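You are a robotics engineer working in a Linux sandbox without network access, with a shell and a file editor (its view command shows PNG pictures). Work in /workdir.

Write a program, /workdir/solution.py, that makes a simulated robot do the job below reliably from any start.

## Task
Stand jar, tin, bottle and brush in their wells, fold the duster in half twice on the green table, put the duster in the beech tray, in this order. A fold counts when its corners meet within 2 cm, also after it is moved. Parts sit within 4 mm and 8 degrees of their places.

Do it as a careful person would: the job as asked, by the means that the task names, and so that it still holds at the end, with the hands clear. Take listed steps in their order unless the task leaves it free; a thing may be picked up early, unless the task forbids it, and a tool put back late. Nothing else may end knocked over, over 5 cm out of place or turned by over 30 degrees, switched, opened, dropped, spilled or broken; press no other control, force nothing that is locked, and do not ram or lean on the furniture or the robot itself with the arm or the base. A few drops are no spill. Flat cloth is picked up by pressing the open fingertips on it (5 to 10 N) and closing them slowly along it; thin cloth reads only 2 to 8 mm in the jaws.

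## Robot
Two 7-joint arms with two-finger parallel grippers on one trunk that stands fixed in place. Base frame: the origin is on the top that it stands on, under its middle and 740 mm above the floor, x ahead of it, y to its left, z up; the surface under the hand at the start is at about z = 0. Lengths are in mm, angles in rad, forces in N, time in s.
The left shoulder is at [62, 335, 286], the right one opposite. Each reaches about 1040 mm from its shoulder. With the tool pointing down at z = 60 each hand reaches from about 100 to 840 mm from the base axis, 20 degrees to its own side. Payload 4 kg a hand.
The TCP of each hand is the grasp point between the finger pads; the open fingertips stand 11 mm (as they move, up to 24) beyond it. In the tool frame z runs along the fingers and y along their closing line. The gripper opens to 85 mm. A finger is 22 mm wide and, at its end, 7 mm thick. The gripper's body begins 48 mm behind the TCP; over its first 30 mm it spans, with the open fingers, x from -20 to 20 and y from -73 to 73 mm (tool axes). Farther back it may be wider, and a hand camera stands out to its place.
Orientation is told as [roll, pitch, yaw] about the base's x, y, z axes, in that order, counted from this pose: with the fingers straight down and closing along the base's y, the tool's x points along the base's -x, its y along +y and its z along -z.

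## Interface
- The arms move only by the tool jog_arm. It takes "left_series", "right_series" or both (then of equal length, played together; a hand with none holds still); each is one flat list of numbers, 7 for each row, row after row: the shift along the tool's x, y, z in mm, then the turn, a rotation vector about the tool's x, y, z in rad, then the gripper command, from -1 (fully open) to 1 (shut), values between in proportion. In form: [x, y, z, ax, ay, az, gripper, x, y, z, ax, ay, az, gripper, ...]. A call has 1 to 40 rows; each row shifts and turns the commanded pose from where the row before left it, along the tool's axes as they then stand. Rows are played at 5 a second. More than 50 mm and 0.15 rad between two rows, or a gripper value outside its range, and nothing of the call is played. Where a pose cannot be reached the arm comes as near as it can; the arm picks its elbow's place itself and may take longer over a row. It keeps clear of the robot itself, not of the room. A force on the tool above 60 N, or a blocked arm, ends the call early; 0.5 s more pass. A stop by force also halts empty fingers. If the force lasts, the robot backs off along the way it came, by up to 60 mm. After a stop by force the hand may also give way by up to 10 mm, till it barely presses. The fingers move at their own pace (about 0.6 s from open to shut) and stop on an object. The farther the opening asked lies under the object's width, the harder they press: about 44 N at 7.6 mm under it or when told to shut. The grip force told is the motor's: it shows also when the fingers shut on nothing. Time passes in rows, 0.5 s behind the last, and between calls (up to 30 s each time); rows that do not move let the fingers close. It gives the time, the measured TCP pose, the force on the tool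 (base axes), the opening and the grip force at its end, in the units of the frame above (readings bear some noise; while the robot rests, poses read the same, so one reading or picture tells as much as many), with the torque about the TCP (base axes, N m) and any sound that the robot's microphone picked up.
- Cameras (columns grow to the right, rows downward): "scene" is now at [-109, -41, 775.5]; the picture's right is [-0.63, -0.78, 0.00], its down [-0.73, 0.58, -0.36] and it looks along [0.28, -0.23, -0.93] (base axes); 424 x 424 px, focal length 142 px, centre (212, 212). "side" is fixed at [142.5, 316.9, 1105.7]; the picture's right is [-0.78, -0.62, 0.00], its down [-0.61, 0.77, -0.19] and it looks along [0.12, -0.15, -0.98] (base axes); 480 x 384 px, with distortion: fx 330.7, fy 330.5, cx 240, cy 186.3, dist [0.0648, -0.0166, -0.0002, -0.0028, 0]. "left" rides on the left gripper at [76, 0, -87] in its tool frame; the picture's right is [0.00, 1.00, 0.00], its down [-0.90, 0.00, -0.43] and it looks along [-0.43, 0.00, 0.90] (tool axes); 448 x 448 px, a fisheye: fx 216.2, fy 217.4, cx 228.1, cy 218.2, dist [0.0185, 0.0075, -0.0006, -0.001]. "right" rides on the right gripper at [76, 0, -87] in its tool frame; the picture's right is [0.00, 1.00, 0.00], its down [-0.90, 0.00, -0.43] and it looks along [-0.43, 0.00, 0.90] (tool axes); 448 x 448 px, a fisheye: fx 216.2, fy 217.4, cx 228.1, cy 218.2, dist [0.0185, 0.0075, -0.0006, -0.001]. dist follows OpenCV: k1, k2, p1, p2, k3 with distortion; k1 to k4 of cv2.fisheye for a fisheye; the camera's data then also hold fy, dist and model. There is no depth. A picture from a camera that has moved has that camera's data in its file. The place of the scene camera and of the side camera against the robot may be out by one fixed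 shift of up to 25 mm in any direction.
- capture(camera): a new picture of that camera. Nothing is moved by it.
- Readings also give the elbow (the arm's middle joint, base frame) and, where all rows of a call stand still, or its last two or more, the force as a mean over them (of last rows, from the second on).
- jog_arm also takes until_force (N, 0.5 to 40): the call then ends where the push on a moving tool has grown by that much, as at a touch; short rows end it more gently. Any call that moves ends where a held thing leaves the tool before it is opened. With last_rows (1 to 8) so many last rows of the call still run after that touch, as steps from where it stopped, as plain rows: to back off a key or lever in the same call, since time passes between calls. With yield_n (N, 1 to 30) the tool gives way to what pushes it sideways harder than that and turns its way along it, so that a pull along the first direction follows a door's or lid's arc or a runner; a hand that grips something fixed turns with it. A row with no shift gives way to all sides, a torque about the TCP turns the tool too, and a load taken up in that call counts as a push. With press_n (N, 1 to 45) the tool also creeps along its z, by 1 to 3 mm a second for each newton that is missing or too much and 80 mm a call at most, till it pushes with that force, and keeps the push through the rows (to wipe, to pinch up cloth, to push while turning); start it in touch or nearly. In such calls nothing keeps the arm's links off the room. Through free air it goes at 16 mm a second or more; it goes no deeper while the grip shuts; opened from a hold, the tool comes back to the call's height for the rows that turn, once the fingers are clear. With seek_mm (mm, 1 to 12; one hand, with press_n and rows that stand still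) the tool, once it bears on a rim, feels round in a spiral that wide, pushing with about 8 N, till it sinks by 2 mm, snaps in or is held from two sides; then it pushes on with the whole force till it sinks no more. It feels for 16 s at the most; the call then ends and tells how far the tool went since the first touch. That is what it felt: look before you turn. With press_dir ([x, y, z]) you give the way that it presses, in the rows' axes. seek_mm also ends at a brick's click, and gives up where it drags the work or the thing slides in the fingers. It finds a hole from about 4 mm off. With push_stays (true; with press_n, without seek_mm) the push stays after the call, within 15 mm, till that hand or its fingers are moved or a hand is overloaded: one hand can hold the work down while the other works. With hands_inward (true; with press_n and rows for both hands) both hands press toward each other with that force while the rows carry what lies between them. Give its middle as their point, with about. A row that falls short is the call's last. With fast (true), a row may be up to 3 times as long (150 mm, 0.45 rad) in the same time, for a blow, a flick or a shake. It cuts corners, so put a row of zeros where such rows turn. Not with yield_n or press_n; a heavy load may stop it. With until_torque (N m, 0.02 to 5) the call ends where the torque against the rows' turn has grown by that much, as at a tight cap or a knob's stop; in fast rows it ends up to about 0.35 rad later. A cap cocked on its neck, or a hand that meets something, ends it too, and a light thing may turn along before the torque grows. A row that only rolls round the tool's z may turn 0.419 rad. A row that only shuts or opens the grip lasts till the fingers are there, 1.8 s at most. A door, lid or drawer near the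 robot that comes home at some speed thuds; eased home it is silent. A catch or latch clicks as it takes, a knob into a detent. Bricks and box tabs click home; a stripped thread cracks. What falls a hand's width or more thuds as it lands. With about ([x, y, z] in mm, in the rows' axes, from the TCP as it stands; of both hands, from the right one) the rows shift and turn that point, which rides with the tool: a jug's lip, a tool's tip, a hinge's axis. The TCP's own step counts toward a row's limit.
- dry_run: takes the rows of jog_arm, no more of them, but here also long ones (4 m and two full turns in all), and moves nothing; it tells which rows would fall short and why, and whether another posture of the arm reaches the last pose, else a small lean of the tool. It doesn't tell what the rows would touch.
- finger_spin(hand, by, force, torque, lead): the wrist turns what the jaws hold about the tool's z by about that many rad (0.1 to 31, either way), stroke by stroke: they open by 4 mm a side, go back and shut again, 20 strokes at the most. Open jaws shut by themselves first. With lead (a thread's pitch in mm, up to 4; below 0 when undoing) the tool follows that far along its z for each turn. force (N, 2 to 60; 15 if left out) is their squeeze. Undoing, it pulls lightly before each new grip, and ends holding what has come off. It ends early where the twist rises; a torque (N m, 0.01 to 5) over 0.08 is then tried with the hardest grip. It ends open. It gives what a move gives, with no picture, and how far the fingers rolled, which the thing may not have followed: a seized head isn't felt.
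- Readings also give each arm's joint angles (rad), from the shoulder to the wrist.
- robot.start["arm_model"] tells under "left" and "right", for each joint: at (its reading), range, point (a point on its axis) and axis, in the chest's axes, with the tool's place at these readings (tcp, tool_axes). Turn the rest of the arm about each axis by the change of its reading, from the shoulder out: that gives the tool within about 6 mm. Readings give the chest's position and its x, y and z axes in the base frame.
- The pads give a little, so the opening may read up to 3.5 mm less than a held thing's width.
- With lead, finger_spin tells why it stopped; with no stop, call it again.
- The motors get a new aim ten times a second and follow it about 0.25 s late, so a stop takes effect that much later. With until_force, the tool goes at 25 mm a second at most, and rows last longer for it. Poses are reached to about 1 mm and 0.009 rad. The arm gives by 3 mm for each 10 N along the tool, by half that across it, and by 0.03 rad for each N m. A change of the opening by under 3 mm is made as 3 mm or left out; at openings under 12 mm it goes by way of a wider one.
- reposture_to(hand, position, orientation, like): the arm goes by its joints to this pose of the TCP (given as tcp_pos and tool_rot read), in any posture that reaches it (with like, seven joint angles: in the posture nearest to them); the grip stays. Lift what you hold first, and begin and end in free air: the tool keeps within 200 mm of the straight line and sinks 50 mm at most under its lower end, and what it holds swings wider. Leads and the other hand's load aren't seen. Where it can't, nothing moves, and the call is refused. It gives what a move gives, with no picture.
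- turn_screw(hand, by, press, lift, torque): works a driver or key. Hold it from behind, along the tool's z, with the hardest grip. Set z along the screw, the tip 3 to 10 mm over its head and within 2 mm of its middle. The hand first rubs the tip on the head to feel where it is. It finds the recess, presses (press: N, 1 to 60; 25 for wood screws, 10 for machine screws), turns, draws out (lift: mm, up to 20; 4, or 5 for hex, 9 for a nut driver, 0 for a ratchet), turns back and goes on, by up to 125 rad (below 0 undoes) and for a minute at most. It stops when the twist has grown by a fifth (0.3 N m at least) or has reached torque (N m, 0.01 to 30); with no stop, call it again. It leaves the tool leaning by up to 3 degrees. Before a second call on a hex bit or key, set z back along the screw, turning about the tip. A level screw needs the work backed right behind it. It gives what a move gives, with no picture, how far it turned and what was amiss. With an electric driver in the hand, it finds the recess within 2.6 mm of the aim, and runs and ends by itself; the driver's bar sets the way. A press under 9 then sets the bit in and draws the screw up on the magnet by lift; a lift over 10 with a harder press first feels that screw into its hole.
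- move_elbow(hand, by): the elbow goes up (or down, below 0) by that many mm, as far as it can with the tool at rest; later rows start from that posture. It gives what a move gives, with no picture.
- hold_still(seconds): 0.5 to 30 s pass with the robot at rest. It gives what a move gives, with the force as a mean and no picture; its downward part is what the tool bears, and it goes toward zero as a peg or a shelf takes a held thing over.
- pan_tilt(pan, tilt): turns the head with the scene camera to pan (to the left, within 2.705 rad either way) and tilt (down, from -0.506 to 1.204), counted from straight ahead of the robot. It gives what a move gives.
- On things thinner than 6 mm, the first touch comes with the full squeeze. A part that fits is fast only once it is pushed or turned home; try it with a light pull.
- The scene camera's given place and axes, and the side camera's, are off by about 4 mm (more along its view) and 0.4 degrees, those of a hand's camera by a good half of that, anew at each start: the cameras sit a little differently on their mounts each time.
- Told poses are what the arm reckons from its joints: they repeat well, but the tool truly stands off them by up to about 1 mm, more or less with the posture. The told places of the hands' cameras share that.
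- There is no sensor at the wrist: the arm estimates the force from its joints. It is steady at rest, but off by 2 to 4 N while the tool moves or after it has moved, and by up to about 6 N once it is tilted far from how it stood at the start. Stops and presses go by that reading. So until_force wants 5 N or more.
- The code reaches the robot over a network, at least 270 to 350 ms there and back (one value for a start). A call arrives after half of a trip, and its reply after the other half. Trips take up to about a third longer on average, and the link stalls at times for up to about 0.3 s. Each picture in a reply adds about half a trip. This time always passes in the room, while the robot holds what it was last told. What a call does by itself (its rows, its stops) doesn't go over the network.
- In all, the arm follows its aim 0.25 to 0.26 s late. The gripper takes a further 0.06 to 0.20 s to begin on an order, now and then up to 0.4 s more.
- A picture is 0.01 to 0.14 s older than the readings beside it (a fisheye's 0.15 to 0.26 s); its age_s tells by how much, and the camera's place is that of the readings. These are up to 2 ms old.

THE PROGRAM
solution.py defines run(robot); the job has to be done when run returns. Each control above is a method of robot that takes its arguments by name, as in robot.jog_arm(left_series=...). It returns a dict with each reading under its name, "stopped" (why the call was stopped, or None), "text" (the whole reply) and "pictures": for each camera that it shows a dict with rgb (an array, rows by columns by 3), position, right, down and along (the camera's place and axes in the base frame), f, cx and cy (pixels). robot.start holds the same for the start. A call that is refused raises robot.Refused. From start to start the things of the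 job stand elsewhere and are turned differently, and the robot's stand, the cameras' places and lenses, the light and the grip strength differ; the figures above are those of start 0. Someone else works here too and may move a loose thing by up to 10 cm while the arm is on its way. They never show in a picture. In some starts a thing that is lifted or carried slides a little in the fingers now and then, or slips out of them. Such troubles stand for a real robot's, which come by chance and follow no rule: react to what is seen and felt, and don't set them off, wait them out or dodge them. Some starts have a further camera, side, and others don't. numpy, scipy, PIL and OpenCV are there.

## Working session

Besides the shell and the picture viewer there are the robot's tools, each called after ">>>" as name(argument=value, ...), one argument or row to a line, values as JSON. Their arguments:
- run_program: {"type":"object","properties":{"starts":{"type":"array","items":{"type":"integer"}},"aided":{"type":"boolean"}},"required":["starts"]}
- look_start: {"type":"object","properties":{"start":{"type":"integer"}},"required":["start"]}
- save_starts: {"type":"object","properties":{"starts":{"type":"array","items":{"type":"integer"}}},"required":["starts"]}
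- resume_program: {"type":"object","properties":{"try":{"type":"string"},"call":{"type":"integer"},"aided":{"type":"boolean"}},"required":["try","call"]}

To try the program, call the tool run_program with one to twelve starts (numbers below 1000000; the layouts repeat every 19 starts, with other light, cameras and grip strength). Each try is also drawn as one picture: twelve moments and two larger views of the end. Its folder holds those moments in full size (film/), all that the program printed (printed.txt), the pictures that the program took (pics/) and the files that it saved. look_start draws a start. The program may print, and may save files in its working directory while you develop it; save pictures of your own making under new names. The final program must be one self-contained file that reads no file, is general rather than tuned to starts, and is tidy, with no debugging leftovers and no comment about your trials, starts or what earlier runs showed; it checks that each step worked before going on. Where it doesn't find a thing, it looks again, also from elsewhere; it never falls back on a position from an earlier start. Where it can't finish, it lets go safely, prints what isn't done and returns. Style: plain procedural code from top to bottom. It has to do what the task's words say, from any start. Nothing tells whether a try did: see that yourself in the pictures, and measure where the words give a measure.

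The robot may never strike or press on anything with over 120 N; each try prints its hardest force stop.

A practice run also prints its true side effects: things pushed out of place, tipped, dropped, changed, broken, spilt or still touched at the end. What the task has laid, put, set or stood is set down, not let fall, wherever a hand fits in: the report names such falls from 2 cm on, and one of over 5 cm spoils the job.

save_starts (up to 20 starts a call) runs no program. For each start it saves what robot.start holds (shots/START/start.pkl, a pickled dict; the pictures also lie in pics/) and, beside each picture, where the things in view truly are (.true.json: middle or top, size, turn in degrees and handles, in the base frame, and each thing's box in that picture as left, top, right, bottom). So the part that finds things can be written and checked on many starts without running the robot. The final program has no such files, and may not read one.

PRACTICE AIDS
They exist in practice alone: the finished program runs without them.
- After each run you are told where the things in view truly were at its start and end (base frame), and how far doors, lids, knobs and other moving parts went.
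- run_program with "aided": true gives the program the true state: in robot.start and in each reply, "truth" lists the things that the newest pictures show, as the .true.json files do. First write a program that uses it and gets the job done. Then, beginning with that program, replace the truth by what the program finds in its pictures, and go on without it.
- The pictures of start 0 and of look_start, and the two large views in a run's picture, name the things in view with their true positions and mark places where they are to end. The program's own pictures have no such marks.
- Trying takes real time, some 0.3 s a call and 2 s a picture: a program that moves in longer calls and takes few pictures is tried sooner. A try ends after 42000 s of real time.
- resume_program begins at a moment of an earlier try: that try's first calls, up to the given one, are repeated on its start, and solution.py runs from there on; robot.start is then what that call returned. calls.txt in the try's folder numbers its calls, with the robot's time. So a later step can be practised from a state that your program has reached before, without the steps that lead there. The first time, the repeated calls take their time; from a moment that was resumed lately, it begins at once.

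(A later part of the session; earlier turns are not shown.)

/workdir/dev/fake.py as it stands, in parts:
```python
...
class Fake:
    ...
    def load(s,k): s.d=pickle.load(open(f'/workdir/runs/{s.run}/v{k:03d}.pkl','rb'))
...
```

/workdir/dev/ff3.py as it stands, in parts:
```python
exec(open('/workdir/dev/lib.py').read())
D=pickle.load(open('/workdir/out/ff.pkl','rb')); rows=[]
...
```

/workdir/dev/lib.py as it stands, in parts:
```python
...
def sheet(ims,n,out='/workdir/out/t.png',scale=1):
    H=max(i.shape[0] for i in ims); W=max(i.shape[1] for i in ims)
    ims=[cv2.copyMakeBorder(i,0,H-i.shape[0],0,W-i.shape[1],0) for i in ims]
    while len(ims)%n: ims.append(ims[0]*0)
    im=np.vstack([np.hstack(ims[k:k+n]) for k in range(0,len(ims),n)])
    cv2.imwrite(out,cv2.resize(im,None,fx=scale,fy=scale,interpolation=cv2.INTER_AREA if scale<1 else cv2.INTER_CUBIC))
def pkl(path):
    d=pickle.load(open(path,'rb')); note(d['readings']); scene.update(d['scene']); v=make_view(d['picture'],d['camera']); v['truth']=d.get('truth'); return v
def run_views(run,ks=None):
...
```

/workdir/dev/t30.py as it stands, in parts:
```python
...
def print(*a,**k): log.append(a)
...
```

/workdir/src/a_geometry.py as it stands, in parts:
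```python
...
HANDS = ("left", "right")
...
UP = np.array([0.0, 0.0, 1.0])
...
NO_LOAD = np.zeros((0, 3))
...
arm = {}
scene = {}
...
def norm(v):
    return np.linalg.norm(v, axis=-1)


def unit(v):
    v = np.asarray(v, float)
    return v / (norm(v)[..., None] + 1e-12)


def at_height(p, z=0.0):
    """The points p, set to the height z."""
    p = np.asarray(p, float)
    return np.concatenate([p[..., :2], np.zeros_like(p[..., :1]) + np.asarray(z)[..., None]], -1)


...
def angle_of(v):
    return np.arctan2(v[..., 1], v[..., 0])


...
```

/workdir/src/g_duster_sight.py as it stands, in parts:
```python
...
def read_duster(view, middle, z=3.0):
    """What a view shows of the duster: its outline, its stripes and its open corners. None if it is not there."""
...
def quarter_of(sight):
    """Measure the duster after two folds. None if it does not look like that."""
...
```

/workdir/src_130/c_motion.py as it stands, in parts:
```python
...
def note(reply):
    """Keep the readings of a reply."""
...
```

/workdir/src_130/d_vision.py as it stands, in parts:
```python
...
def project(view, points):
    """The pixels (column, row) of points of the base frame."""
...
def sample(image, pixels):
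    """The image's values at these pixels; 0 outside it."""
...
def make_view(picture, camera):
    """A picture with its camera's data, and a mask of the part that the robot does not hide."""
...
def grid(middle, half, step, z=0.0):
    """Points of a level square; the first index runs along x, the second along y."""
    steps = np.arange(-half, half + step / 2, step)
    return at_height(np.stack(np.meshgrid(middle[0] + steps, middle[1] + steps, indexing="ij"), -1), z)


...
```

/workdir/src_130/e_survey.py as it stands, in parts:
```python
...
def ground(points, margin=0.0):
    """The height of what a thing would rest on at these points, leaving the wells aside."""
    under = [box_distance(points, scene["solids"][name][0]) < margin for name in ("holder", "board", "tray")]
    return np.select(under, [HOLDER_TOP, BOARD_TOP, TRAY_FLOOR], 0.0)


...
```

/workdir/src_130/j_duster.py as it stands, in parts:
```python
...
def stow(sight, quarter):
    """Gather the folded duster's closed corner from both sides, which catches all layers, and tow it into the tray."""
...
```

```bash
cd /workdir && cat > dev/tr.py <<'E'
import sys,glob,json,pickle,numpy as np
for s in (87,88,89,91,93,95,96):
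    d=f'/workdir/runs/134_start{s}'
    for l in open(d+'/stow.jsonl'):
        D=json.loads(l)
        for E in D['states']:
            P=pickle.load(open(f'{d}/v{E["v"]:03d}.pkl','rb')); T=P['truth']; T=T['things'] if isinstance(T,dict) else T
            t=[t for t in T if t['name']=='beech tray' and 'centre' in t]; b=P['scene']['solids']['tray'][0]
            if E['tag'] in 'tT' and t:
                way=np.array(E['way']); c=np.array(t[0]['centre']); du=[x for x in T if x['name']=='duster'][0]; C=np.array(du['own_corners'])
                print(s,E['tag'],E['v'],'true',c[:2],[v for k,v in t[0].items() if 'turn' in k or 'yaw' in k],'est',np.round(b[0][:2]),round(np.degrees(b[1])%90,1),'corners along',np.round((C-c)@way),'cloth mid',round((np.array(du['centre'])-c)@way),E.get('V',{}).get('trouble','')[:30],E.get('V',{}).get('lead'))
E
python dev/tr.py; grep -n -A22 "^def find_tray" src/e_survey.py; grep -n -A28 "^def snap" src/*.py | cut -d- -f3-
```

```text
87 t 55 true [399. 795.] [92.0] est [399. 797.] 1.6 corners along [-83. -80. -60. -79.] cloth mid -5  0.2
88 t 62 true [386. 747.] [86.0] est [386. 746.] 85.9 corners along [-87. -93. -97. -94.] cloth mid -11  0.5
88 T 66 true [413. 744.] [81.0] est [429. 743.] 85.8 corners along [-50.   4. -50. -52.] cloth mid 30  0.2
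89 T 66 true [331. 608.] [92.0] est [332. 610.] 2.6 corners along [-80. -85. -84. -74.] cloth mid -5  0.2
89 T 70 true [331. 608.] [92.0] est [380. 611.] 2.1 corners along [-80. -85. -84. -74.] cloth mid -5 the left hand cannot reach the None
89 T 74 true [331. 608.] [92.0] est [388. 612.] 2.2 corners along [-80. -85. -84. -74.] cloth mid -5 the left hand cannot reach the None
89 t 78 true [331. 608.] [92.0] est [389. 612.] 2.6 corners along [-80. -85. -84. -74.] cloth mid -5 the left hand cannot reach the None
91 t 67 true [637. 301.] [42.0] est [636. 303.] 41.9 corners along [-79. -72. -73. -80.] cloth mid -6  0.2
93 t 53 true [410. 760.] [86.0] est [408. 760.] 85.4 corners along [-63. -75. -74. -72.] cloth mid -2  0.5
93 T 57 true [408. 760.] [85.0] est [479. 754.] 85.2 corners along [39. -1. -1. -0.] cloth mid 76  0.5
95 T 45 true [647. 341.] [63.0] est [647. 341.] 63.0 corners along [-60. -86. -88. -71.] cloth mid -7  0.2
96 t 49 true [463. 300.] [99.0] est [462. 300.] 8.9 corners along [-89. -82. -78. -87.] cloth mid -8  0.5
96 T 53 true [470. 285.] [101.0] est [555. 303.] 82.1 corners along [21. 43. 28. 23.] cloth mid 87  0.2
96 T 57 true [470. 285.] [101.0] est [469. 286.] 10.7 corners along [21. 43. 28. 23.] cloth mid 87 the folded duster cannot be ca None
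96 T 61 true [470. 285.] [101.0] est [469. 285.] 10.7 corners along [21. 43. 28. 23.] cloth mid 87 the folded duster cannot be ca None
96 t 65 true [470. 285.] [101.0] est [468. 286.] 10.7 corners along [21. 43. 28. 23.] cloth mid 87 the folded duster cannot be ca None
96 t 69 true [470. 285.] [101.0] est [468. 285.] 10.7 corners along [21. 43. 28. 23.] cloth mid 87 the folded duster cannot be ca None
96 T 73 true [470. 285.] [101.0] est [469. 286.] 10.7 corners along [21. 43. 28. 23.] cloth mid 87 the folded duster cannot be ca None
96 t 77 true [470. 285.] [101.0] est [469. 285.] 10.6 corners along [21. 43. 28. 23.] cloth mid 87 the folded duster cannot be ca None
96 T 81 true [470. 285.] [101.0] est [469. 286.] 10.7 corners along [21. 43. 28. 23.] cloth mid 87 the folded duster cannot be ca None
96 t 109 true [470. 285.] [101.0] est [468. 286.] 10.7 corners along [-96. -81. -81. -92.] cloth mid -8  0.5
76:def find_tray(views, middle, half):
77-    """Find the tray: a square of light wood with felt, the duster or the table's border round it."""
78-    def areas(along, beside):
79-        whole = inside(along, beside, *TRAY_SIZE)
80-        return whole, inside(along, beside, *np.add(TRAY_SIZE, 24)) - whole
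81-
82-    points = grid(middle, half, 3, TRAY_TOP - 6)
83-    felt, wood, pale, dark, blue = seen_from_above(views, points, "felt", "wood", "pale", "dark", "blue")
84-    depth = -box_distance(points, scene["table"])
85-    maps = np.minimum(wood + pale, 1) * (1 - dark) - felt, np.where(depth < TABLE_BORDER + 10, 0.7, np.minimum(felt + blue, 1))
86-    match = best_match(maps, points, areas, 165, np.radians(np.arange(0, 90, 2)), depth > 70)
87-    keep_box("tray", match, TRAY_SIZE, TRAY_TOP, 0.55)
88-
89-
90-def largest_part(mask):
91-    labels, count = ndimage.label(mask)
92-    return labels == 1 + np.argmax(np.bincount(labels.ravel(), minlength=count + 2)[1:])
93-
94-
95-def find_duster(views, middle, half):
96-    """Find the box that holds the duster: the largest blue patch on the table."""
97-    points = grid(middle, half, 5, 15)
98-    blue = (seen_from_above(views, points, "blue")[0] > 0.5) & (box_distance(points, scene["table"]) < 0)
src/d_vision.py:188:def snap(view, edges, pivot, reach, swing=0.0, rise=False):
    """Shift a thing's edges, and turn them about the pivot, until they lie on steps of colour.

    Gives the mean contrast across the edges, the shift and the turn.
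    """
    edges = edges[sample(view["free"], project(view, edges[:, 0])) > 0.9]
    if len(edges) < 12:
        return 0.0, np.zeros(3), 0.0
    rays = edges[:, 0] - view["position"]
    sideways = unit(np.cross(edges[:, 1], rays)) * norm(rays)[:, None] / view["f"]
    sides = edges[:, 0] - pivot + np.array([sideways, -sideways])
    image = cv2.GaussianBlur(np.sqrt(view["rgb"]), (0, 0), 0.6)

    def contrast(shifts, angle):
        values = sample(image, project(view, sides @ turn(UP * angle).T + pivot + shifts[:, None, None]))
        return np.log1p(norm(values[:, 0] - values[:, 1])).mean(-1)

    shifts = grid((0, 0), reach, 1.0).reshape(-1, 3)
    angles = np.linspace(-swing, swing, 1 + 2 * math.ceil(swing * norm(sides).max() / 2))
    table = np.array([contrast(shifts, angle) for angle in angles])
    row, column = np.unravel_index(np.argmax(table), table.shape)
    start, scale = np.r_[shifts[column], angles[row]], np.array([1, 1, 2.0 * rise, 0.01 * (swing > 0)])
    fit = minimize(lambda p: -contrast((start + p * scale)[None, :3], start[3] + p[3] * scale[3])[0], np.zeros(4),
                   method="Nelder-Mead", options=dict(initial_simplex=np.eye(5, 4), xatol=0.03, fatol=1e-4))
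    found = start + fit.x * scale
    return -fit.fun, found[:3], found[3]
```

```bash
cd /workdir && cat src/d_vision.py; grep -n -B3 -A8 "stow 0.17" runs/134_start89/log.txt | cut -c1-260
```

```text
# ---------------------------------------------------------------- cameras

# The felt's red, green and blue against its green, as logarithms.
FELT_COLOUR = np.array([-0.245, 0.0, -0.175])


def project(view, points):
    """The pixels (column, row) of points of the base frame."""
    x, y, z = np.moveaxis((np.asarray(points, float) - view["position"]) @ view["axes"], -1, 0)
    if view.get("model") == "fisheye":
        radius = np.hypot(x, y) + 1e-9
        angle = np.arctan2(radius, z)
        scale = angle * np.polyval([*view["dist"][::-1], 1], np.minimum(angle, 1.5) ** 2) / radius
    else:
        scale = 1 / np.maximum(z, 1e-3)
    return np.stack([view["f"] * x * scale + view["cx"], view.get("fy", view["f"]) * y * scale + view["cy"]], -1)


def sample(image, pixels):
    """The image's values at these pixels; 0 outside it."""
    flat = np.clip(pixels, -9, 9999).reshape(-1, 2).astype(np.float32)
    padded = np.zeros(((len(flat) // 1024 + 1) * 1024, 2), np.float32)
    padded[:len(flat)] = flat
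    values = cv2.remap(image, padded.reshape(-1, 1024, 2), None, cv2.INTER_LINEAR)
    return values.reshape(len(padded), *image.shape[2:])[:len(flat)].reshape(pixels.shape[:-1] + image.shape[2:])


def make_view(picture, camera):
    """A picture with its camera's data, and a mask of the part that the robot does not hide."""
    view = dict(picture, camera=camera, position=np.array(picture["position"], float),
                axes=Rotation.from_matrix(np.stack([picture[k] for k in ("right", "down", "along")], 1)).as_matrix(),
                rgb=np.asarray(picture["rgb"])[..., :3].astype(np.float32))
    rows, columns = view["rgb"].shape[:2]
    free = np.zeros((rows, columns), np.uint8)
    free[2:-2, 2:-2] = 1
    if camera in HANDS:
        row, column = np.mgrid[:rows, :columns]
        free[np.hypot(row - view["cy"], column - view["cx"]) > 1.1 * view["f"]] = 0
        low, aside = (row - view["cy"]) / view["f"], np.abs(column - view["cx"]) / view["f"]
        between_fingers = (aside < opening_of(camera) / 270 - 0.02) & (low < 0.5)
        free[(low > 0.07 + 0.6 * np.maximum(aside - 0.55, 0)) & ~between_fingers] = 0
        view["tool"] = pose_of(camera)[1]
        view["position"] += view["tool"] @ scene.get((camera, "mount"), np.zeros(3))
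    balls = [(ball[:3], ball[3]) for ball in MAST if camera in HANDS]
    for hand in HANDS:
        balls += list(zip(*arm_balls(hand, pose_of(hand))))[:9 if hand == camera else None]
    for middle, radius in balls:
        way = middle - view["position"]
        if way @ view["axes"][:, 2] > 1.5 * radius:
            rim = circle_edges(middle, unit(way), 1.15 * radius)[:, 0]
            cv2.fillConvexPoly(free, np.clip(project(view, rim), -3000, 3000).astype(np.int32), 0)
    view["free"] = free.astype(np.float32)
    raw = view["rgb"]
    if "table" in scene:
        balance_colours(view)
    view.update(colours_of(view["rgb"]))
    # Where blue cloth is overexposed, only its red tells it from white.
    lack_of_red = np.minimum(*(rgb[..., 2] - rgb[..., 0] for rgb in (raw, view["rgb"])))
    view["blue"] = np.maximum(view["blue"], above(raw[..., 2], 240, 5) * above(lack_of_red, 20, 10)).astype(np.float32)
    return view


def balance_colours(view):
    """Take the camera's colour cast out of a view, going by the felt."""
    points = grid(scene["table"][0], 750, 10).reshape(-1, 3)
    points = points[(box_distance(points, scene["table"]) < -50) & (unit(points - view["position"])[:, 2] < -0.6)]
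    pixels = project(view, points)
    logs = np.log(sample(view["rgb"], pixels[sample(view["free"], pixels) > 0.9]) + 6)
    casts = logs - logs[:, 1:2] - FELT_COLOUR
    casts = casts[norm(casts) < 0.25]
    if len(casts) > 400:
        scene[view["camera"], "cast"] = np.median(casts, 0)
    view["rgb"] = np.maximum((view["rgb"] + 6) * np.exp(-scene.get((view["camera"], "cast"), 0.0)) - 6, 0).astype(np.float32)


def capture(camera):
    return make_view(arm["robot"].capture(camera=camera)["pictures"][camera], camera)


def above(value, limit, softness):
    """A soft step from 0 to 1 where the value passes the limit."""
    return 0.5 + 0.5 * np.tanh((value - limit) / softness)


def colours_of(rgb):
    """For each colour that matters here, how surely (0 to 1) each pixel shows it."""
    red, light, blue = np.moveaxis(np.log(rgb + 6), -1, 0)
    red, blue = red - light, blue - light
    plain = above(red, -0.09, 0.04) * above(-red, -0.2, 0.06) * above(blue, -0.33, 0.08) * above(-blue, -0.1, 0.05)
    return {"felt": above(-red, 0.14, 0.07) * above(-blue, -0.05, 0.06) * above(blue - red, -0.1, 0.1),
            "wood": above(red, 0.04, 0.07) * above(red - blue, 0.25, 0.1),
            "blue": above(blue, 0.1, 0.06) * above(blue - red, 0.25, 0.1),
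            "red": above(red, 0.5, 0.15) * above(red + blue, 0.4, 0.15),
            "yellow": above(-blue - 1.6 * red, 0.22, 0.1) * above(red, -0.06, 0.04) * above(light, 4.3, 0.2),
            "amber": above(red, 0.3, 0.1) * above(-red - blue, -0.45, 0.15) * above(-light, -4.9, 0.2),
            "pale": plain * above(light, 4.65, 0.15),
            "black": plain * above(-light, -4.7, 0.15),
            "dark": above(-light, -4.45, 0.2)}


def look_at(target, distance, hands=HANDS, slant=0.0, side=None, spin=None):
    """Take a picture with a hand's camera this far from the target.

    As nearly as the arm can, it looks down at this slant, from this side, with the hand spun this far.
    """
    facings, leans, sides = (a.ravel() for a in np.meshgrid(np.arange(20) * np.pi / 10, [0.0, 0.1, 0.2, 0.35, 0.55, 0.75],
                                                            np.arange(12) * np.pi / 6))
    best = None
    for hand in hands:
        bearing = angle_of(target - SHOULDER[hand])
        axes = tool_axes(bearing + facings, leans[:, None] * heading(bearing + sides))
        poses = target - axes[..., 2] * distance - axes @ CAMERA_AT, axes
        points, spins = in_base(poses, np.concatenate([hand_hull(85), arm[hand, "load"]])), wrap(facings)
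        costs = (3 * pose_cost(hand, poses) + np.abs(leans - slant)
                 + tight(np.minimum(things_gap(points), points[..., 2].min(-1)), 15, 30)
                 + 0.03 * np.abs(spins - to_polar(hand, pose_of(hand))[5]) + norm(poses[0] - pose_of(hand)[0]) / 5000
                 + (0.1 * spins ** 2 if spin is None else 0.5 * np.abs(spins - spin))
                 + (0 if side is None else 0.2 * np.abs(wrap(bearing + sides - side))))
        index = np.argmin(costs)
        if best is None or costs[index] < best[0]:
            best = costs[index], hand, (poses[0][index], axes[index])
    cost, hand, pose = best
    if cost > 4:
        raise Trouble("no camera can be brought there")
    go(hand, pose, opening=None if len(arm[hand, "load"]) else 85.0)
    return capture(hand)


def grid(middle, half, step, z=0.0):
    """Points of a level square; the first index runs along x, the second along y."""
    steps = np.arange(-half, half + step / 2, step)
    return at_height(np.stack(np.meshgrid(middle[0] + steps, middle[1] + steps, indexing="ij"), -1), z)


def seen_from_above(views, points, *colours, spread=0):
    """How surely these points show each colour, as a mean over the views that see them; 0 where none does."""
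    total, weights = 0.0, 0.0
    for view in views:
        pixels, way = project(view, points), points - view["position"]
        weight = sample(view["free"], pixels) * (view["f"] * unit(way)[..., 2] / norm(way)) ** 4
        images = [ndimage.maximum_filter(view[colour], 1 + 2 * spread) for colour in colours]
        total, weights = total + np.array([sample(image, pixels) for image in images]) * weight, weights + weight
    return total / (weights + 1e-6)


def inside(along, beside, length, width, step=4.0):
    """1 inside a rectangle and 0 outside it, with a soft edge."""
    return (np.clip((length / 2 - np.abs(along)) / step + 0.5, 0, 1)
            * np.clip((width / 2 - np.abs(beside)) / step + 0.5, 0, 1))


def best_match(maps, points, areas, reach, angles, allowed=True):
    """Slide and turn a pattern, one area for each map, to where the maps' means over the areas are greatest."""
    step = points[1, 0, 0] - points[0, 0, 0]
    offsets = grid((0, 0), step * math.ceil(reach / step), step)
    best = (-np.inf, None, None)
    for angle in angles:
        kernels = areas(offsets @ heading(angle), offsets @ across(heading(angle)))
        score = sum(cv2.filter2D(values.astype(np.float32), -1, (kernel / kernel.sum()).astype(np.float32),
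                                 borderType=cv2.BORDER_CONSTANT) for values, kernel in zip(maps, kernels)) / len(maps)
        score = np.where(allowed, score, -1)
        index = np.unravel_index(np.argmax(score), score.shape)
        if score[index] > best[0]:
            best = float(score[index]), points[index], float(angle)
    return best


def circle_edges(middle, axis, radius):
    """Points round a circle, and its direction at each."""
    first = unit(np.cross(axis, [0.3, 0.5, 0.8]))
    angles = np.linspace(0, 2 * np.pi, int(1.5 * radius) + 8, endpoint=False)[:, None]
    spokes = np.cos(angles) * first + np.sin(angles) * np.cross(axis, first)
    return np.stack([middle + radius * spokes, np.cross(axis, spokes)], 1)


def box_edges(box, z):
    """Points round a level rectangle, and its direction at each."""
    middle, angle, length, width = box
    edges = []
    for quarter, (long, wide) in enumerate([(length, width), (width, length)] * 2):
        way = heading(angle + quarter * np.pi / 2)
        edges += [(at_height(middle, z) + way * s + across(way) * wide / 2, way) for s in np.arange(2 - long / 2, long / 2, 4)]
    return np.array(edges)


def snap(view, edges, pivot, reach, swing=0.0, rise=False):
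    """Shift a thing's edges, and turn them about the pivot, until they lie on steps of colour.

    Gives the mean contrast across the edges, the shift and the turn.
    """
    edges = edges[sample(view["free"], project(view, edges[:, 0])) > 0.9]
    if len(edges) < 12:
        return 0.0, np.zeros(3), 0.0
    rays = edges[:, 0] - view["position"]
    sideways = unit(np.cross(edges[:, 1], rays)) * norm(rays)[:, None] / view["f"]
    sides = edges[:, 0] - pivot + np.array([sideways, -sideways])
    image = cv2.GaussianBlur(np.sqrt(view["rgb"]), (0, 0), 0.6)

    def contrast(shifts, angle):
        values = sample(image, project(view, sides @ turn(UP * angle).T + pivot + shifts[:, None, None]))
        return np.log1p(norm(values[:, 0] - values[:, 1])).mean(-1)

    shifts = grid((0, 0), reach, 1.0).reshape(-1, 3)
    angles = np.linspace(-swing, swing, 1 + 2 * math.ceil(swing * norm(sides).max() / 2))
    table = np.array([contrast(shifts, angle) for angle in angles])
    row, column = np.unravel_index(np.argmax(table), table.shape)
    start, scale = np.r_[shifts[column], angles[row]], np.array([1, 1, 2.0 * rise, 0.01 * (swing > 0)])
    fit = minimize(lambda p: -contrast((start + p * scale)[None, :3], start[3] + p[3] * scale[3])[0], np.zeros(4),
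                   method="Nelder-Mead", options=dict(initial_simplex=np.eye(5, 4), xatol=0.03, fatol=1e-4))
    found = start + fit.x * scale
    return -fit.fun, found[:3], found[3]
252-quarter [[133.8000030517578, 133.89999389648438, 134.60000610351562], [129.60000610351562, 129.8000030517578, 128.1999969482422]] [[29.100000381469727, 28.200000762939453, 26.600000381469727], [23.799999237060547, 28.0, 27.899999618530273]]
253-quarter [[133.8000030517578, 133.89999389648438, 134.60000610351562], [129.60000610351562, 129.8000030517578, 128.1999969482422]] [[29.100000381469727, 28.200000762939453, 26.600000381469727], [23.799999237060547, 28.0, 27.899999618530273]]
254-tray 0.9 [380. 611.   0.] 2.1
255:stow 0.17 left [ 0. -0.  0.] [ 1. -0.  0.] 40.0
256-Looking again: the left hand cannot reach the duster there.
257-sight v070 t=1594 area 0.26 whole True [(1.02, [277.0, 558.0])]
258-   true [[254.0, 535.0, 16.0], [249.0, 535.0, 14.0], [250.0, 533.0, 5.0], [260.0, 537.0, 5.0]] 0.27 gaps [5, 12, 9, 13, 14, 11]
259-quarter [[133.89999389648438, 133.8000030517578, 134.6999969482422], [131.5, 130.8000030517578, 128.0]] [[28.399999618530273, 28.299999237060547, 27.100000381469727], [22.799999237060547, 27.200000762939453, 26.799999237060547]]
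260-quarter [[133.89999389648438, 133.8000030517578, 134.6999969482422], [131.5, 130.8000030517578, 128.0]] [[28.399999618530273, 28.299999237060547, 27.100000381469727], [22.799999237060547, 27.200000762939453, 26.799999237060547]]
261-tray 0.85 [388. 612.   0.] 2.2
262-stow 0.19 left [-0.  0.  0.] [-0.04  1.    0.  ] 40.0
263-Looking again: the left hand cannot reach the duster there.
```

```bash
cd /workdir && cat > dev/states.py <<'E'
exec(open('/workdir/dev/lib.py').read())
def states(runs=('132','134')):
    out=[]
    for r in runs:
        for f in sorted(glob.glob(f'/workdir/runs/{r}_*/stow.jsonl')):
            d=f[:-11]; last=None
            for l in open(f):
                D=json.loads(l)
                for E in D['states']:
                    if E.get('C') is None or 'trouble' in E.get('V',{}) or 'close' not in E: continue
                    C=np.array(E['C'],float); g=max(np.linalg.norm(a-b) for a in C for b in C)
                    if g<48: out.append(dict(E,dir=d,g=g,name=d[-11:].replace('_start','_')+E['tag']+str(E['v'])))
    return out
def view_of(d,k):
    P=pickle.load(open(f'{d}/v{k:03d}.pkl','rb')); scene.update(P['scene']); note(P['readings']|{'pictures':{}})
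    for h in HANDS: arm[h,'opening'],arm[h,'load']=85.,NO_LOAD
    v=make_view(P['picture'],P['camera']); T=P['truth']; T=T['things'] if isinstance(T,dict) else T
    v['T']=T; v['C']=np.array([t for t in T if 'duster' in t['name'] and 'centre' in t][0]['own_corners']); return v
def crop(v,m,half=50,size=250,text='',gain=1.3,out=None):
    c=project(v,m); r=half*v['f']/norm(m-v['position']); s=np.linspace(-r,r,size)
    a=0 if out is None else angle_of(np.r_[project(v,m+out*10)-c,0])+np.pi/2
    R=np.array([[np.cos(a),-np.sin(a)],[np.sin(a),np.cos(a)]])
    G=np.stack(np.meshgrid(s,s),-1)@R.T+c
    im=np.clip(sample(v['rgb'],G)*gain,0,255).astype(np.uint8)[...,::-1].copy()
    order=np.argsort(v['C'][:,2])
    for k,q in enumerate(v['C'][order]): cv2.circle(im,tuple(int(x) for x in ((project(v,q)-c)@R+r)/r*size/2),2,((0,0,255),(0,128,255),(0,255,255),(255,0,255))[k],-1)
    cv2.putText(im,text,(2,12),0,.4,(0,255,255)); return im
E
cat > dev/sv.py <<'E'
exec(open('/workdir/dev/states.py').read())
S=[s for s in states() if s['tag'] in sys.argv[1]]; S.sort(key=lambda s:s['g']); print(len(S),[round(s['g']) for s in S])
a,b=int(sys.argv[2]),int(sys.argv[3]); ims=[]
for s in S[a:b]:
    out=np.array(s['out'])
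    for key in ('close','back'):
        if key not in s: ims.append(ims[-1]*0); continue
        v=view_of(s['dir'],s[key]); ims.append(crop(v,v['C'].mean(0)-out*14,text=f"{s['name']} {s['g']:.0f}",out=out))
sheet(ims,6)
E
python dev/sv.py tT 0 18
```

```text
17 [9, 11, 11, 15, 15, 16, 16, 18, 19, 20, 22, 22, 22, 24, 30, 35, 40]
```

View /workdir/out/t.png

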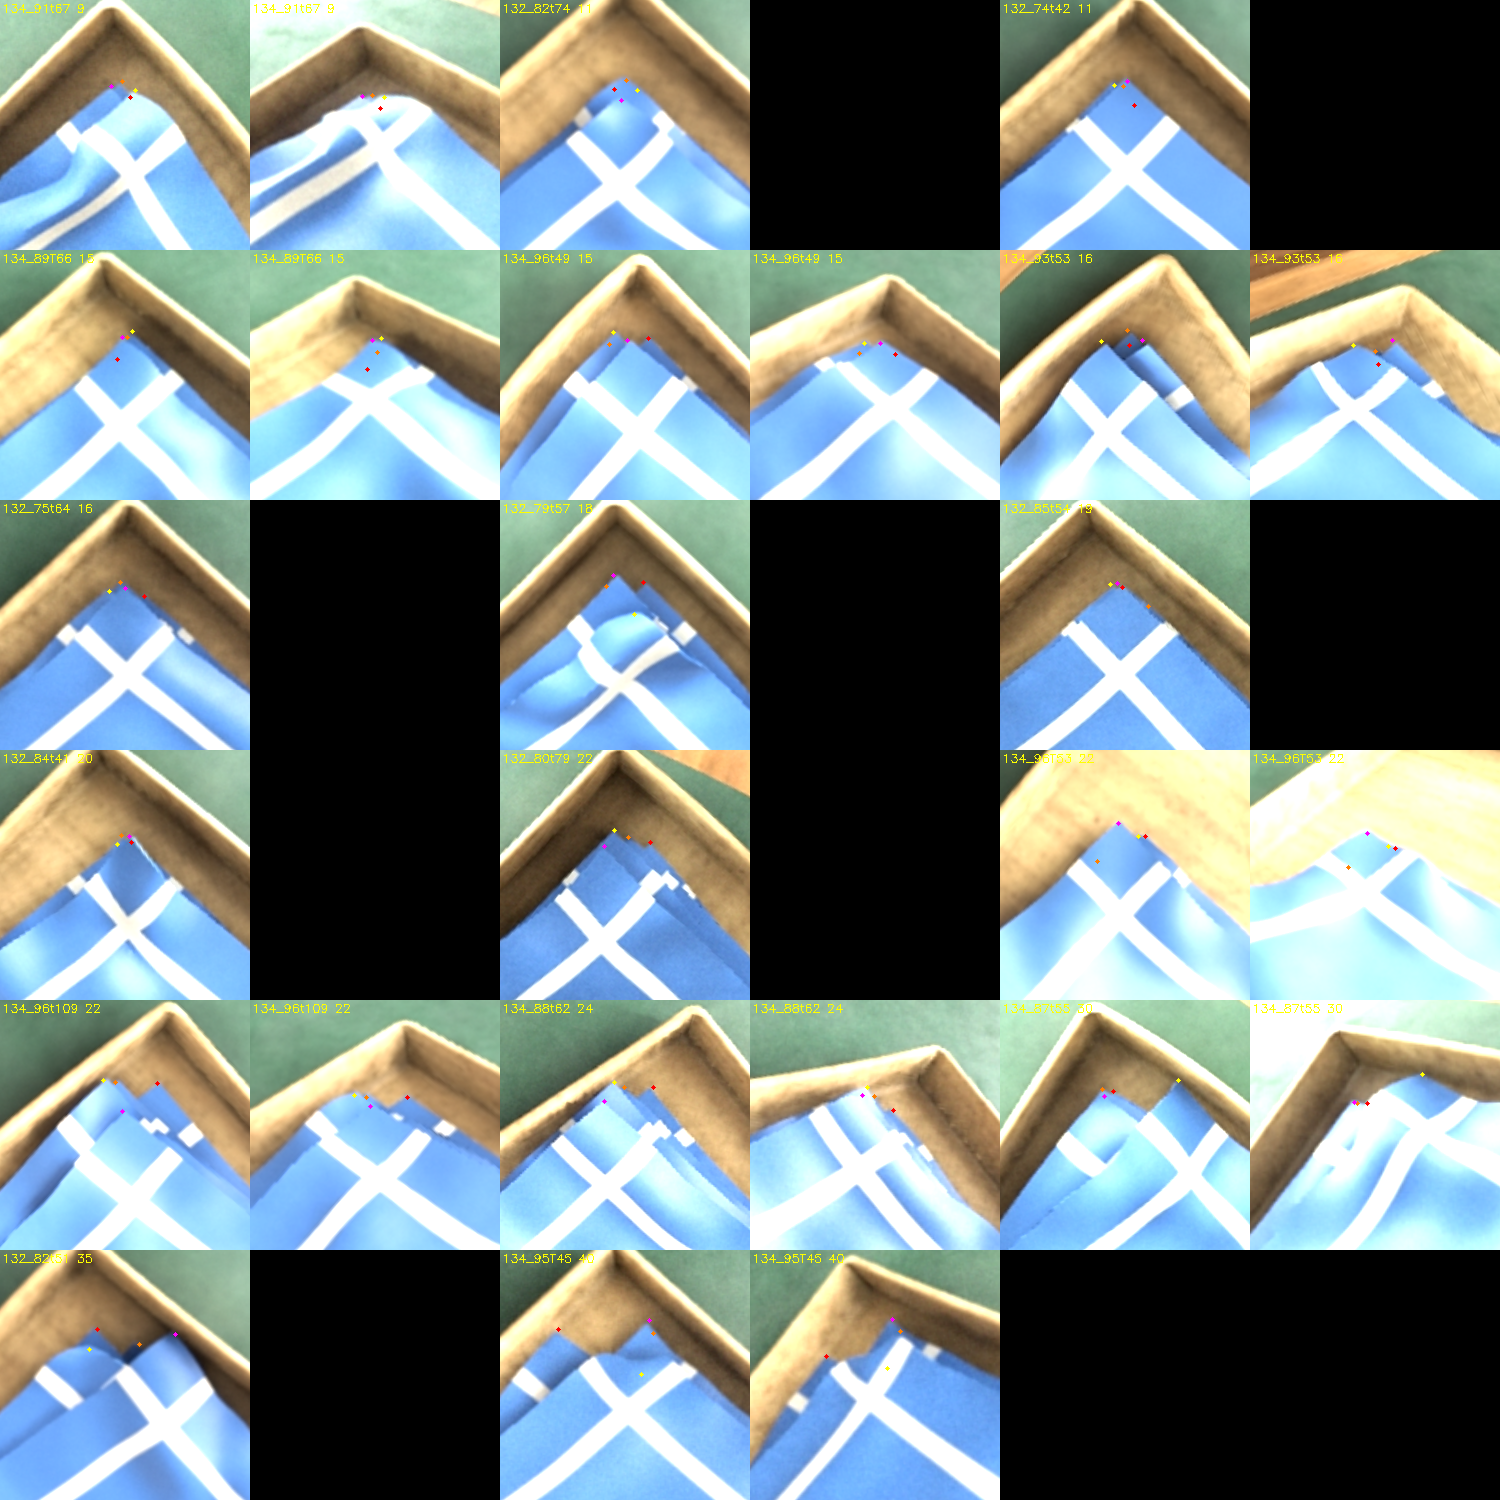

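```bash
cd /workdir && cat > dev/jf.py <<'E'
exec(open('/workdir/dev/states.py').read())
import builtins
S=states(('128','129','132','134')); R=[]
_p=print
for s in S:
    print=lambda *a,**k:None
    try:
        v=view_of(s['dir'],s['v']); mid=at_height(np.array([t for t in v['T'] if t['name']=='duster'][0]['centre']))
        tray=[t for t in v['T'] if t['name']=='beech tray' and 'centre' in t]; gz=4. if s['tag'] in 'tT' else float(ground(v['C'].mean(0)))
        sight=read_duster(v,mid,gz+6); q=quarter_of(sight)
        if q is None: _p(s['name'],round(s['g']),'no quarter'); continue
        r=dict(name=s['name'],g=s['g'],tag=s['tag'],gz=gz,q=q,C=v['C'],way=s.get('way'),V=s.get('V'))
        for key in ('close','back','front'):
            if key in s:
                w=view_of(s['dir'],s[key]); P=grid(q['cross'],70,1.,gz+6); px=project(w,P)
                si=read_duster(w,q['cross'],gz+6)
                r[key]=dict(P=P,blue=sample(w['blue'],px),rgb=sample(w['rgb'],px).astype(np.uint8),free=sample(w['free'],px),pos=w['position'],crosses=si['crosses'] if si else [])
        R.append(r)
    finally: print=_p
pickle.dump(R,open('/workdir/out/jf.pkl','wb')); print(len(R))
E
python dev/jf.py
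```

```text
128_41t59 30 no quarter
85
```

```bash
cd /workdir && cat > dev/jg.py <<'E'
exec(open('/workdir/dev/lib.py').read())
R=pickle.load(open('/workdir/out/jf.pkl','rb')); R.sort(key=lambda r:r['g'])
def outline(w,q):
    m=cv2.GaussianBlur(w['blue'].astype(np.float32),(0,0),1)>.5
    m=ndimage.binary_opening(m,iterations=1); lab,n=ndimage.label(m); keep=[i+1 for i in range(n) if (lab==i+1).sum()>40]
    m=np.isin(lab,keep); P=at_height(w['P'][m]); return P
for r in R:
    q=r['q']; w=r['close']; out=-q['closed']; ways=q['ways']
    cr=[c for c in w['crosses'] if norm(c[1]-q['cross'])<15 and unit(c[2].sum(0))@out<-.8]
    X=cr[0][1] if cr else q['cross']
    if r['way'] is not None and abs(ways[0]@r['way'])<.7: ways=ways[::-1]
    P=outline(w,q)-X; U=P@ways.T
    near=(U.min(1)>-12)
    pu,pv=U[near].max(0)-24; d=(P@out).max()-34
    h=np.nan
    if 'back' in r:
        b=r['back']; Pb=outline(b,q); ray=X+out*34+UP*(r['gz']+6)-b['pos']; t=(ray@out)/-ray[2]
        h=(((Pb-X)@out).max()-34-d)/t
    C=r['C']; T=(C-X)@ways.T-24
    r['f']=(pu,pv,d,h,cr[0][0] if cr else 0)
    print(f"{r['name']:14s} g {r['g']:4.0f} | u {pu:5.1f} v {pv:5.1f} diag {d:5.1f} h {h:5.1f} cross {cr[0][0] if cr else 0:.2f} |",' '.join(f'({a:.0f},{b:.0f},z{z-r["gz"]:.0f})' for (a,b),z in zip(T,C[:,2])),'' if r['way'] else '?')
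E
python dev/jg.py
```

```text
134_91t67      g    9 | u -15.6 v  -3.9 diag -18.8 h  -2.4 cross 0.00 | (-17,-4,z3) (-23,-7,z1) (-23,-4,z5) (-16,-8,z5) 
132_82t74      g   11 | u   7.6 v   6.0 diag   6.1 h   nan cross 1.02 | (7,-5,z3) (-1,-3,z8) (7,1,z2) (1,2,z1) ?
132_74t42      g   11 | u   2.0 v   3.0 diag  -0.3 h   nan cross 1.02 | (-2,-0,z2) (-4,3,z3) (0,-0,z5) (-4,-8,z1) ?
132_82q69      g   12 | u   4.7 v   5.2 diag   4.3 h   nan cross 1.02 | (-4,-7,z3) (-3,-2,z5) (4,1,z1) (-6,3,z1) ?
134_88q56      g   13 | u   5.7 v   2.7 diag   4.2 h   2.3 cross 1.02 | (-6,2,z1) (-1,0,z9) (4,3,z8) (1,-0,z6) 
129_59q24      g   13 | u   1.4 v   6.6 diag   1.5 h   nan cross 1.02 | (-1,5,z9) (-6,4,z2) (0,-3,z1) (-1,-2,z12) ?
128_40s57      g   14 | u   2.6 v   1.2 diag  -4.2 h   nan cross 1.02 | (-3,-5,z2) (-2,-4,z3) (4,-15,z7) (-6,-7,z1) ?
134_89q63      g   14 | u   3.4 v   8.1 diag   6.1 h   0.7 cross 1.02 | (-10,6,z1) (3,3,z1) (2,9,z5) (1,2,z9) 
134_89q60      g   14 | u   4.9 v   4.6 diag   4.5 h   1.4 cross 1.02 | (-9,4,z1) (4,1,z1) (4,6,z5) (0,2,z8) 
132_74q37      g   14 | u   2.8 v   2.3 diag   0.0 h   nan cross 1.02 | (-3,-1,z1) (-2,2,z2) (-0,0,z4) (-0,-12,z1) ?
134_89T66      g   15 | u   5.2 v   1.0 diag   1.3 h   4.1 cross 1.02 | (-0,-1,z12) (5,-1,z10) (4,1,z1) (-6,-3,z1) 
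129_60q32      g   15 | u   5.7 v   8.2 diag   5.0 h   nan cross 1.02 | (1,3,z4) (-1,-4,z6) (-10,8,z2) (-0,-4,z1) ?
134_96t49      g   15 | u   9.0 v   4.9 diag   3.0 h   0.4 cross 1.02 | (9,-3,z3) (2,-2,z9) (-2,5,z1) (7,-8,z2) 
132_80q74      g   16 | u   7.0 v   2.4 diag   5.2 h   nan cross 1.02 | (7,-11,z1) (4,-2,z2) (6,1,z6) (1,-1,z12) ?
134_93t53      g   16 | u  12.3 v   1.9 diag   3.9 h   3.9 cross 1.02 | (-0,3,z10) (11,-8,z15) (11,-0,z3) (8,-5,z1) 
132_85q49      g   16 | u   2.4 v   2.7 diag   0.4 h   nan cross 1.02 | (-3,-0,z1) (0,0,z5) (-0,2,z7) (-1,-13,z1) ?
134_87Q52      g   16 | u   2.8 v   3.7 diag   2.1 h   5.3 cross 1.02 | (-1,-7,z1) (-7,-6,z5) (2,3,z10) (-11,-4,z1) 
132_75t64      g   16 | u   3.8 v   5.7 diag   1.4 h   nan cross 1.02 | (0,4,z2) (-6,4,z5) (-1,-0,z15) (3,-7,z1) ?
128_39s53      g   17 | u  12.5 v  -2.8 diag   1.6 h   nan cross 1.01 | (11,-12,z14) (9,-20,z1) (1,-15,z1) (0,-7,z9) ?
134_93q47      g   17 | u   8.2 v   1.1 diag   4.8 h  -2.0 cross 1.02 | (-5,-5,z1) (7,-10,z1) (10,1,z2) (2,1,z4) 
132_79t57      g   18 | u  10.7 v   8.1 diag   7.5 h   nan cross 0.99 | (9,-2,z1) (-3,8,z1) (2,8,z10) (-3,-8,z9) ?
128_39s55      g   18 | u  11.5 v  -0.5 diag   3.0 h   nan cross 1.02 | (11,-7,z11) (8,-19,z1) (-1,-12,z1) (0,-3,z6) ?
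128_41s54      g   18 | u   7.6 v   0.3 diag   1.5 h   nan cross 1.02 | (10,-7,z10) (1,-2,z7) (-1,-17,z1) (-6,-2,z1) ?
132_82q46      g   19 | u   2.3 v   6.5 diag   2.3 h   nan cross 1.02 | (-1,4,z1) (-5,-1,z3) (1,1,z15) (3,-11,z1) ?
132_85t54      g   19 | u   3.0 v   4.4 diag   0.0 h   nan cross 1.02 | (2,2,z1) (-2,5,z6) (0,4,z7) (3,-11,z1) ?
134_96q46      g   19 | u   8.5 v   1.8 diag   0.1 h   0.1 cross 1.02 | (7,-5,z1) (1,-2,z7) (1,-10,z1) (7,-19,z2) 
134_91q64      g   19 | u   3.7 v   1.6 diag  -3.0 h  -8.0 cross 1.02 | (-0,-2,z3) (-14,3,z1) (-0,-2,z5) (3,-5,z4) 
128_40s41      g   19 | u   3.1 v   9.0 diag   2.4 h   nan cross 1.02 | (2,-0,z11) (-11,9,z4) (-10,6,z4) (-7,-9,z1) ?
128_42s56      g   19 | u  -1.8 v  11.7 diag  -4.4 h   nan cross 1.02 | (-17,8,z2) (-22,12,z3) (-9,4,z4) (-9,-2,z1) ?Traceback (most recent call last):
  File "/workdir/dev/jg.py", line 14, in <module>
    pu,pv=U[near].max(0)-24; d=(P@out).max()-34
          ~~~~~~~~~~~^^^
    return umr_maximum(a, axis, None, out, keepdims, initial, where)
ValueError: zero-size array to reduction operation maximum which has no identity
```

```bash
cd /workdir && sed -i 's/    pu,pv=U\[near\].max(0)-24/    if not near.any(): print(r["name"],round(r["g"]),"none"); continue\n    pu,pv=U[near].max(0)-24/' dev/jg.py && python dev/jg.py | tail -n +30
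```

```text
128_46t47 19 none
128_55s57      g   19 | u   2.3 v   9.4 diag   3.7 h   nan cross 1.01 | (-3,2,z16) (-6,9,z8) (-4,8,z1) (3,-9,z4) ?
134_96q106     g   20 | u  15.6 v   3.0 diag   6.1 h  -7.2 cross 0.97 | (15,-4,z2) (1,-2,z9) (2,3,z1) (13,-14,z3) 
134_89q57      g   20 | u   7.6 v   2.0 diag   4.0 h  -0.2 cross 1.02 | (-13,3,z1) (5,-2,z1) (7,2,z3) (1,3,z7) 
132_84t41      g   20 | u   2.1 v   5.7 diag   1.5 h   nan cross 1.01 | (-2,-0,z21) (-5,3,z4) (-2,5,z2) (-1,-0,z1) ?
128_55s55      g   20 | u   3.1 v   8.8 diag   2.9 h   nan cross 1.02 | (-3,2,z16) (-6,6,z13) (-3,7,z2) (4,-10,z3) ?
134_87Q49      g   20 | u   2.0 v   4.1 diag   0.3 h   3.8 cross 1.02 | (0,4,z3) (-7,-4,z1) (-16,5,z1) (1,-0,z10) 
132_75q59      g   21 | u   6.7 v   4.0 diag   1.1 h   nan cross 1.02 | (2,1,z1) (-5,2,z4) (-2,1,z13) (6,-14,z1) ?
128_40q55      g   21 | u   6.9 v   2.1 diag  -0.6 h   nan cross 1.02 | (-7,-1,z2) (-1,-1,z5) (7,-14,z3) (-9,0,z1) ?
134_87q46      g   21 | u   2.7 v   3.9 diag   1.8 h   2.8 cross 1.02 | (-3,1,z2) (-7,-1,z5) (1,2,z10) (-18,4,z1) 
134_96q100     g   22 | u   6.5 v   4.1 diag   2.8 h  13.2 cross 1.02 | (5,-3,z3) (-13,2,z1) (-0,3,z18) (6,-5,z4) 
132_80t79      g   22 | u  14.3 v   3.7 diag   6.8 h   nan cross 1.02 | (16,-11,z1) (11,-3,z2) (9,2,z6) (1,0,z13) ?
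134_96T53      g   22 | u   4.0 v   0.8 diag  -0.8 h   1.4 cross 0.99 | (5,-11,z1) (-16,-5,z1) (-1,0,z6) (3,-9,z2) 
128_46s42      g   22 | u   7.1 v   4.4 diag   1.0 h   nan cross 1.02 | (8,-18,z5) (2,-10,z1) (-3,2,z10) (7,-19,z7) ?
134_93Q50      g   22 | u   6.0 v   5.8 diag   2.4 h   3.2 cross 1.02 | (0,0,z8) (5,-2,z10) (-2,5,z1) (-15,1,z1) 
128_41s52      g   22 | u   4.6 v   4.3 diag   4.2 h   nan cross 1.02 | (6,2,z2) (1,-1,z7) (5,-17,z1) (-7,2,z1) ?
134_96t109     g   22 | u  17.1 v  17.0 diag  12.5 h   0.4 cross 0.98 | (17,2,z5) (2,-1,z11) (2,18,z1) (13,5,z4) 
128_40s39      g   23 | u   1.4 v  10.4 diag   1.1 h   nan cross 1.02 | (2,1,z9) (-13,10,z3) (-11,7,z3) (-5,-12,z1) ?
134_93q79      g   23 | u   8.9 v   3.2 diag   2.7 h   2.5 cross 1.02 | (8,-2,z3) (7,-13,z1) (-10,2,z2) (-5,-7,z7) 
128_39q51      g   24 | u  13.3 v   2.0 diag   6.0 h   nan cross 1.00 | (12,-3,z3) (11,-19,z2) (-6,-1,z1) (-1,-4,z9) ?
134_88t62      g   24 | u   5.2 v  15.3 diag   6.4 h   0.0 cross 1.01 | (-10,18,z1) (-1,-1,z12) (2,7,z9) (-2,9,z7) 
128_41q50      g   24 | u   4.7 v   4.7 diag   4.1 h   nan cross 1.02 | (6,2,z1) (-0,-2,z4) (6,-19,z1) (-7,1,z1) ?
132_79q52      g   25 | u   1.6 v  13.1 diag   7.4 h   nan cross 1.01 | (-10,4,z1) (-16,11,z1) (-5,13,z9) (-3,-9,z11) ?
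134_92q49      g   25 | u  12.6 v  -5.1 diag  -0.1 h   1.3 cross 0.00 | (11,-13,z6) (9,-25,z2) (-1,-9,z2) (-12,-16,z14) 
134_96Q103     g   25 | u   9.4 v   2.4 diag   1.1 h   2.2 cross 1.00 | (7,-6,z1) (-1,-1,z8) (-11,2,z2) (7,-16,z1) 
128_39t60      g   25 | u  19.0 v  -0.0 diag   8.2 h   nan cross 1.02 | (18,-3,z13) (19,-15,z3) (14,-2,z1) (2,1,z7) ?
128_46q38      g   26 | u   9.9 v   1.3 diag  -1.1 h   nan cross 1.02 | (9,-20,z2) (-3,-6,z1) (1,-0,z3) (12,-23,z3) ?
128_46s40      g   26 | u  10.2 v   1.1 diag  -0.6 h   nan cross 1.02 | (10,-20,z2) (-3,-6,z1) (1,-0,z3) (12,-23,z3) ?
134_88q59      g   26 | u   5.7 v  10.4 diag   0.6 h  -0.5 cross 1.02 | (-17,12,z2) (-0,-2,z7) (4,-2,z5) (0,-1,z4) 
128_55q53      g   26 | u   9.5 v   8.2 diag   1.9 h   nan cross 1.02 | (-4,2,z15) (-6,3,z14) (-2,5,z2) (10,-17,z4) ?
128_55t62      g   26 | u  18.2 v  10.1 diag   7.1 h   nan cross 1.02 | (-2,4,z13) (-2,11,z9) (4,10,z1) (17,-7,z11) ?
128_42s54      g   27 | u   0.3 v  13.7 diag  -2.7 h   nan cross 1.02 | (-18,12,z2) (-23,13,z2) (-4,2,z1) (-3,-6,z1) ?
129_69s27      g   28 | u   2.2 v   6.6 diag   3.9 h   nan cross 1.02 | (-5,8,z6) (-25,6,z1) (1,2,z8) (3,5,z2) ?
134_93Q82      g   28 | u   4.5 v   1.2 diag  -1.5 h   1.2 cross 1.02 | (-0,-13,z2) (3,-19,z14) (-1,-1,z5) (-21,-7,z5) 
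129_69s30      g   29 | u   1.9 v   5.8 diag   2.9 h   nan cross 1.02 | (-5,5,z7) (-25,4,z1) (1,1,z7) (4,4,z3) ?
132_84q36      g   29 | u   8.3 v   6.7 diag  -0.4 h   nan cross 1.02 | (-3,-2,z25) (-3,1,z2) (-0,-1,z1) (8,-17,z1) ?
134_87t55      g   30 | u   0.8 v   1.6 diag  -2.9 h -71.4 cross 0.00 | (-170,-18,z2) (-166,-20,z7) (-150,4,z3) (-166,-16,z1) 
129_69q24      g   30 | u   2.9 v  12.6 diag   3.7 h   nan cross 1.02 | (-5,13,z1) (-27,12,z1) (0,0,z5) (2,5,z1) ?
129_60t38      g   31 | u   5.4 v  21.2 diag  13.8 h   nan cross 0.00 | (5,-3,z9) (0,-3,z9) (-0,22,z4) (6,-8,z3) ?
134_88q80      g   31 | u   5.1 v   6.0 diag   3.2 h   5.3 cross 1.02 | (-0,-0,z13) (-25,-13,z1) (-1,5,z1) (2,-2,z1) 
134_94q66      g   32 | u   6.8 v  10.0 diag   2.6 h  -4.3 cross 1.02 | (4,2,z1) (4,-2,z3) (-4,1,z5) (-26,5,z11) 
128_42q52      g   33 | u   1.6 v  15.2 diag  -1.0 h   nan cross 1.02 | (-17,14,z1) (-21,15,z1) (-2,2,z1) (-0,-10,z1) ?
128_40q37      g   34 | u   2.0 v  18.3 diag  -0.3 h   nan cross 1.02 | (1,-2,z4) (-21,17,z3) (-20,18,z1) (-3,-11,z2) ?
132_82t51      g   35 | u   2.1 v  20.7 diag   0.9 h   nan cross 1.02 | (-22,22,z1) (-29,16,z5) (1,1,z9) (-12,7,z1) ?
128_48s51      g   35 | u   0.2 v  18.3 diag   3.9 h   nan cross 1.02 | (-12,20,z9) (-5,1,z1) (-4,-9,z1) (-24,-14,z11) ?
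128_43s54      g   36 | u  18.0 v   0.9 diag  -1.3 h   nan cross 1.02 | (-2,1,z4) (19,-20,z3) (15,-31,z1) (3,-23,z1) ?
128_42t61      g   36 | u  14.9 v   2.9 diag   3.7 h   nan cross 0.00 | (-159,31,z5) (-162,22,z9) (-151,30,z8) (-142,45,z1) ?
134_95q42      g   37 | u   1.8 v   1.8 diag  -0.9 h   0.2 cross 1.02 | (-2,2,z5) (1,-10,z2) (-1,-12,z1) (-28,-24,z3) 
128_43s52      g   38 | u  19.8 v   0.1 diag  -0.9 h   nan cross 1.02 | (-1,2,z3) (19,-22,z3) (16,-33,z1) (5,-24,z1) ?
128_51s51      g   39 | u   1.2 v  15.0 diag   3.3 h   nan cross 1.02 | (-5,9,z2) (-1,-22,z2) (-2,-3,z7) (-12,16,z1) ?
128_43q50      g   39 | u  21.0 v   1.2 diag   0.8 h   nan cross 1.02 | (1,1,z10) (19,-25,z11) (17,-34,z2) (3,-27,z1) ?
134_95T45      g   40 | u   4.9 v  18.2 diag  -1.1 h   1.6 cross 1.02 | (-23,20,z1) (4,-10,z4) (6,-5,z7) (-11,-17,z6) 
128_48s49      g   41 | u  -0.1 v  23.2 diag   5.4 h   nan cross 1.02 | (-16,23,z8) (-3,-1,z1) (-1,-12,z1) (-20,-17,z11) ?
128_51s49      g   41 | u   0.7 v  15.1 diag   3.9 h   nan cross 1.02 | (-10,15,z3) (-0,-22,z2) (-3,-3,z1) (-19,16,z2) ?
129_59t30      g   45 | u  38.8 v   2.4 diag  13.8 h   nan cross 1.02 | (12,3,z10) (23,-1,z2) (41,-15,z2) (0,-1,z12) ?
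129_59u33      g   45 | u  38.9 v   2.8 diag  14.7 h   nan cross 1.02 | (12,3,z10) (22,-1,z2) (41,-15,z2) (-0,-0,z12) ?
```

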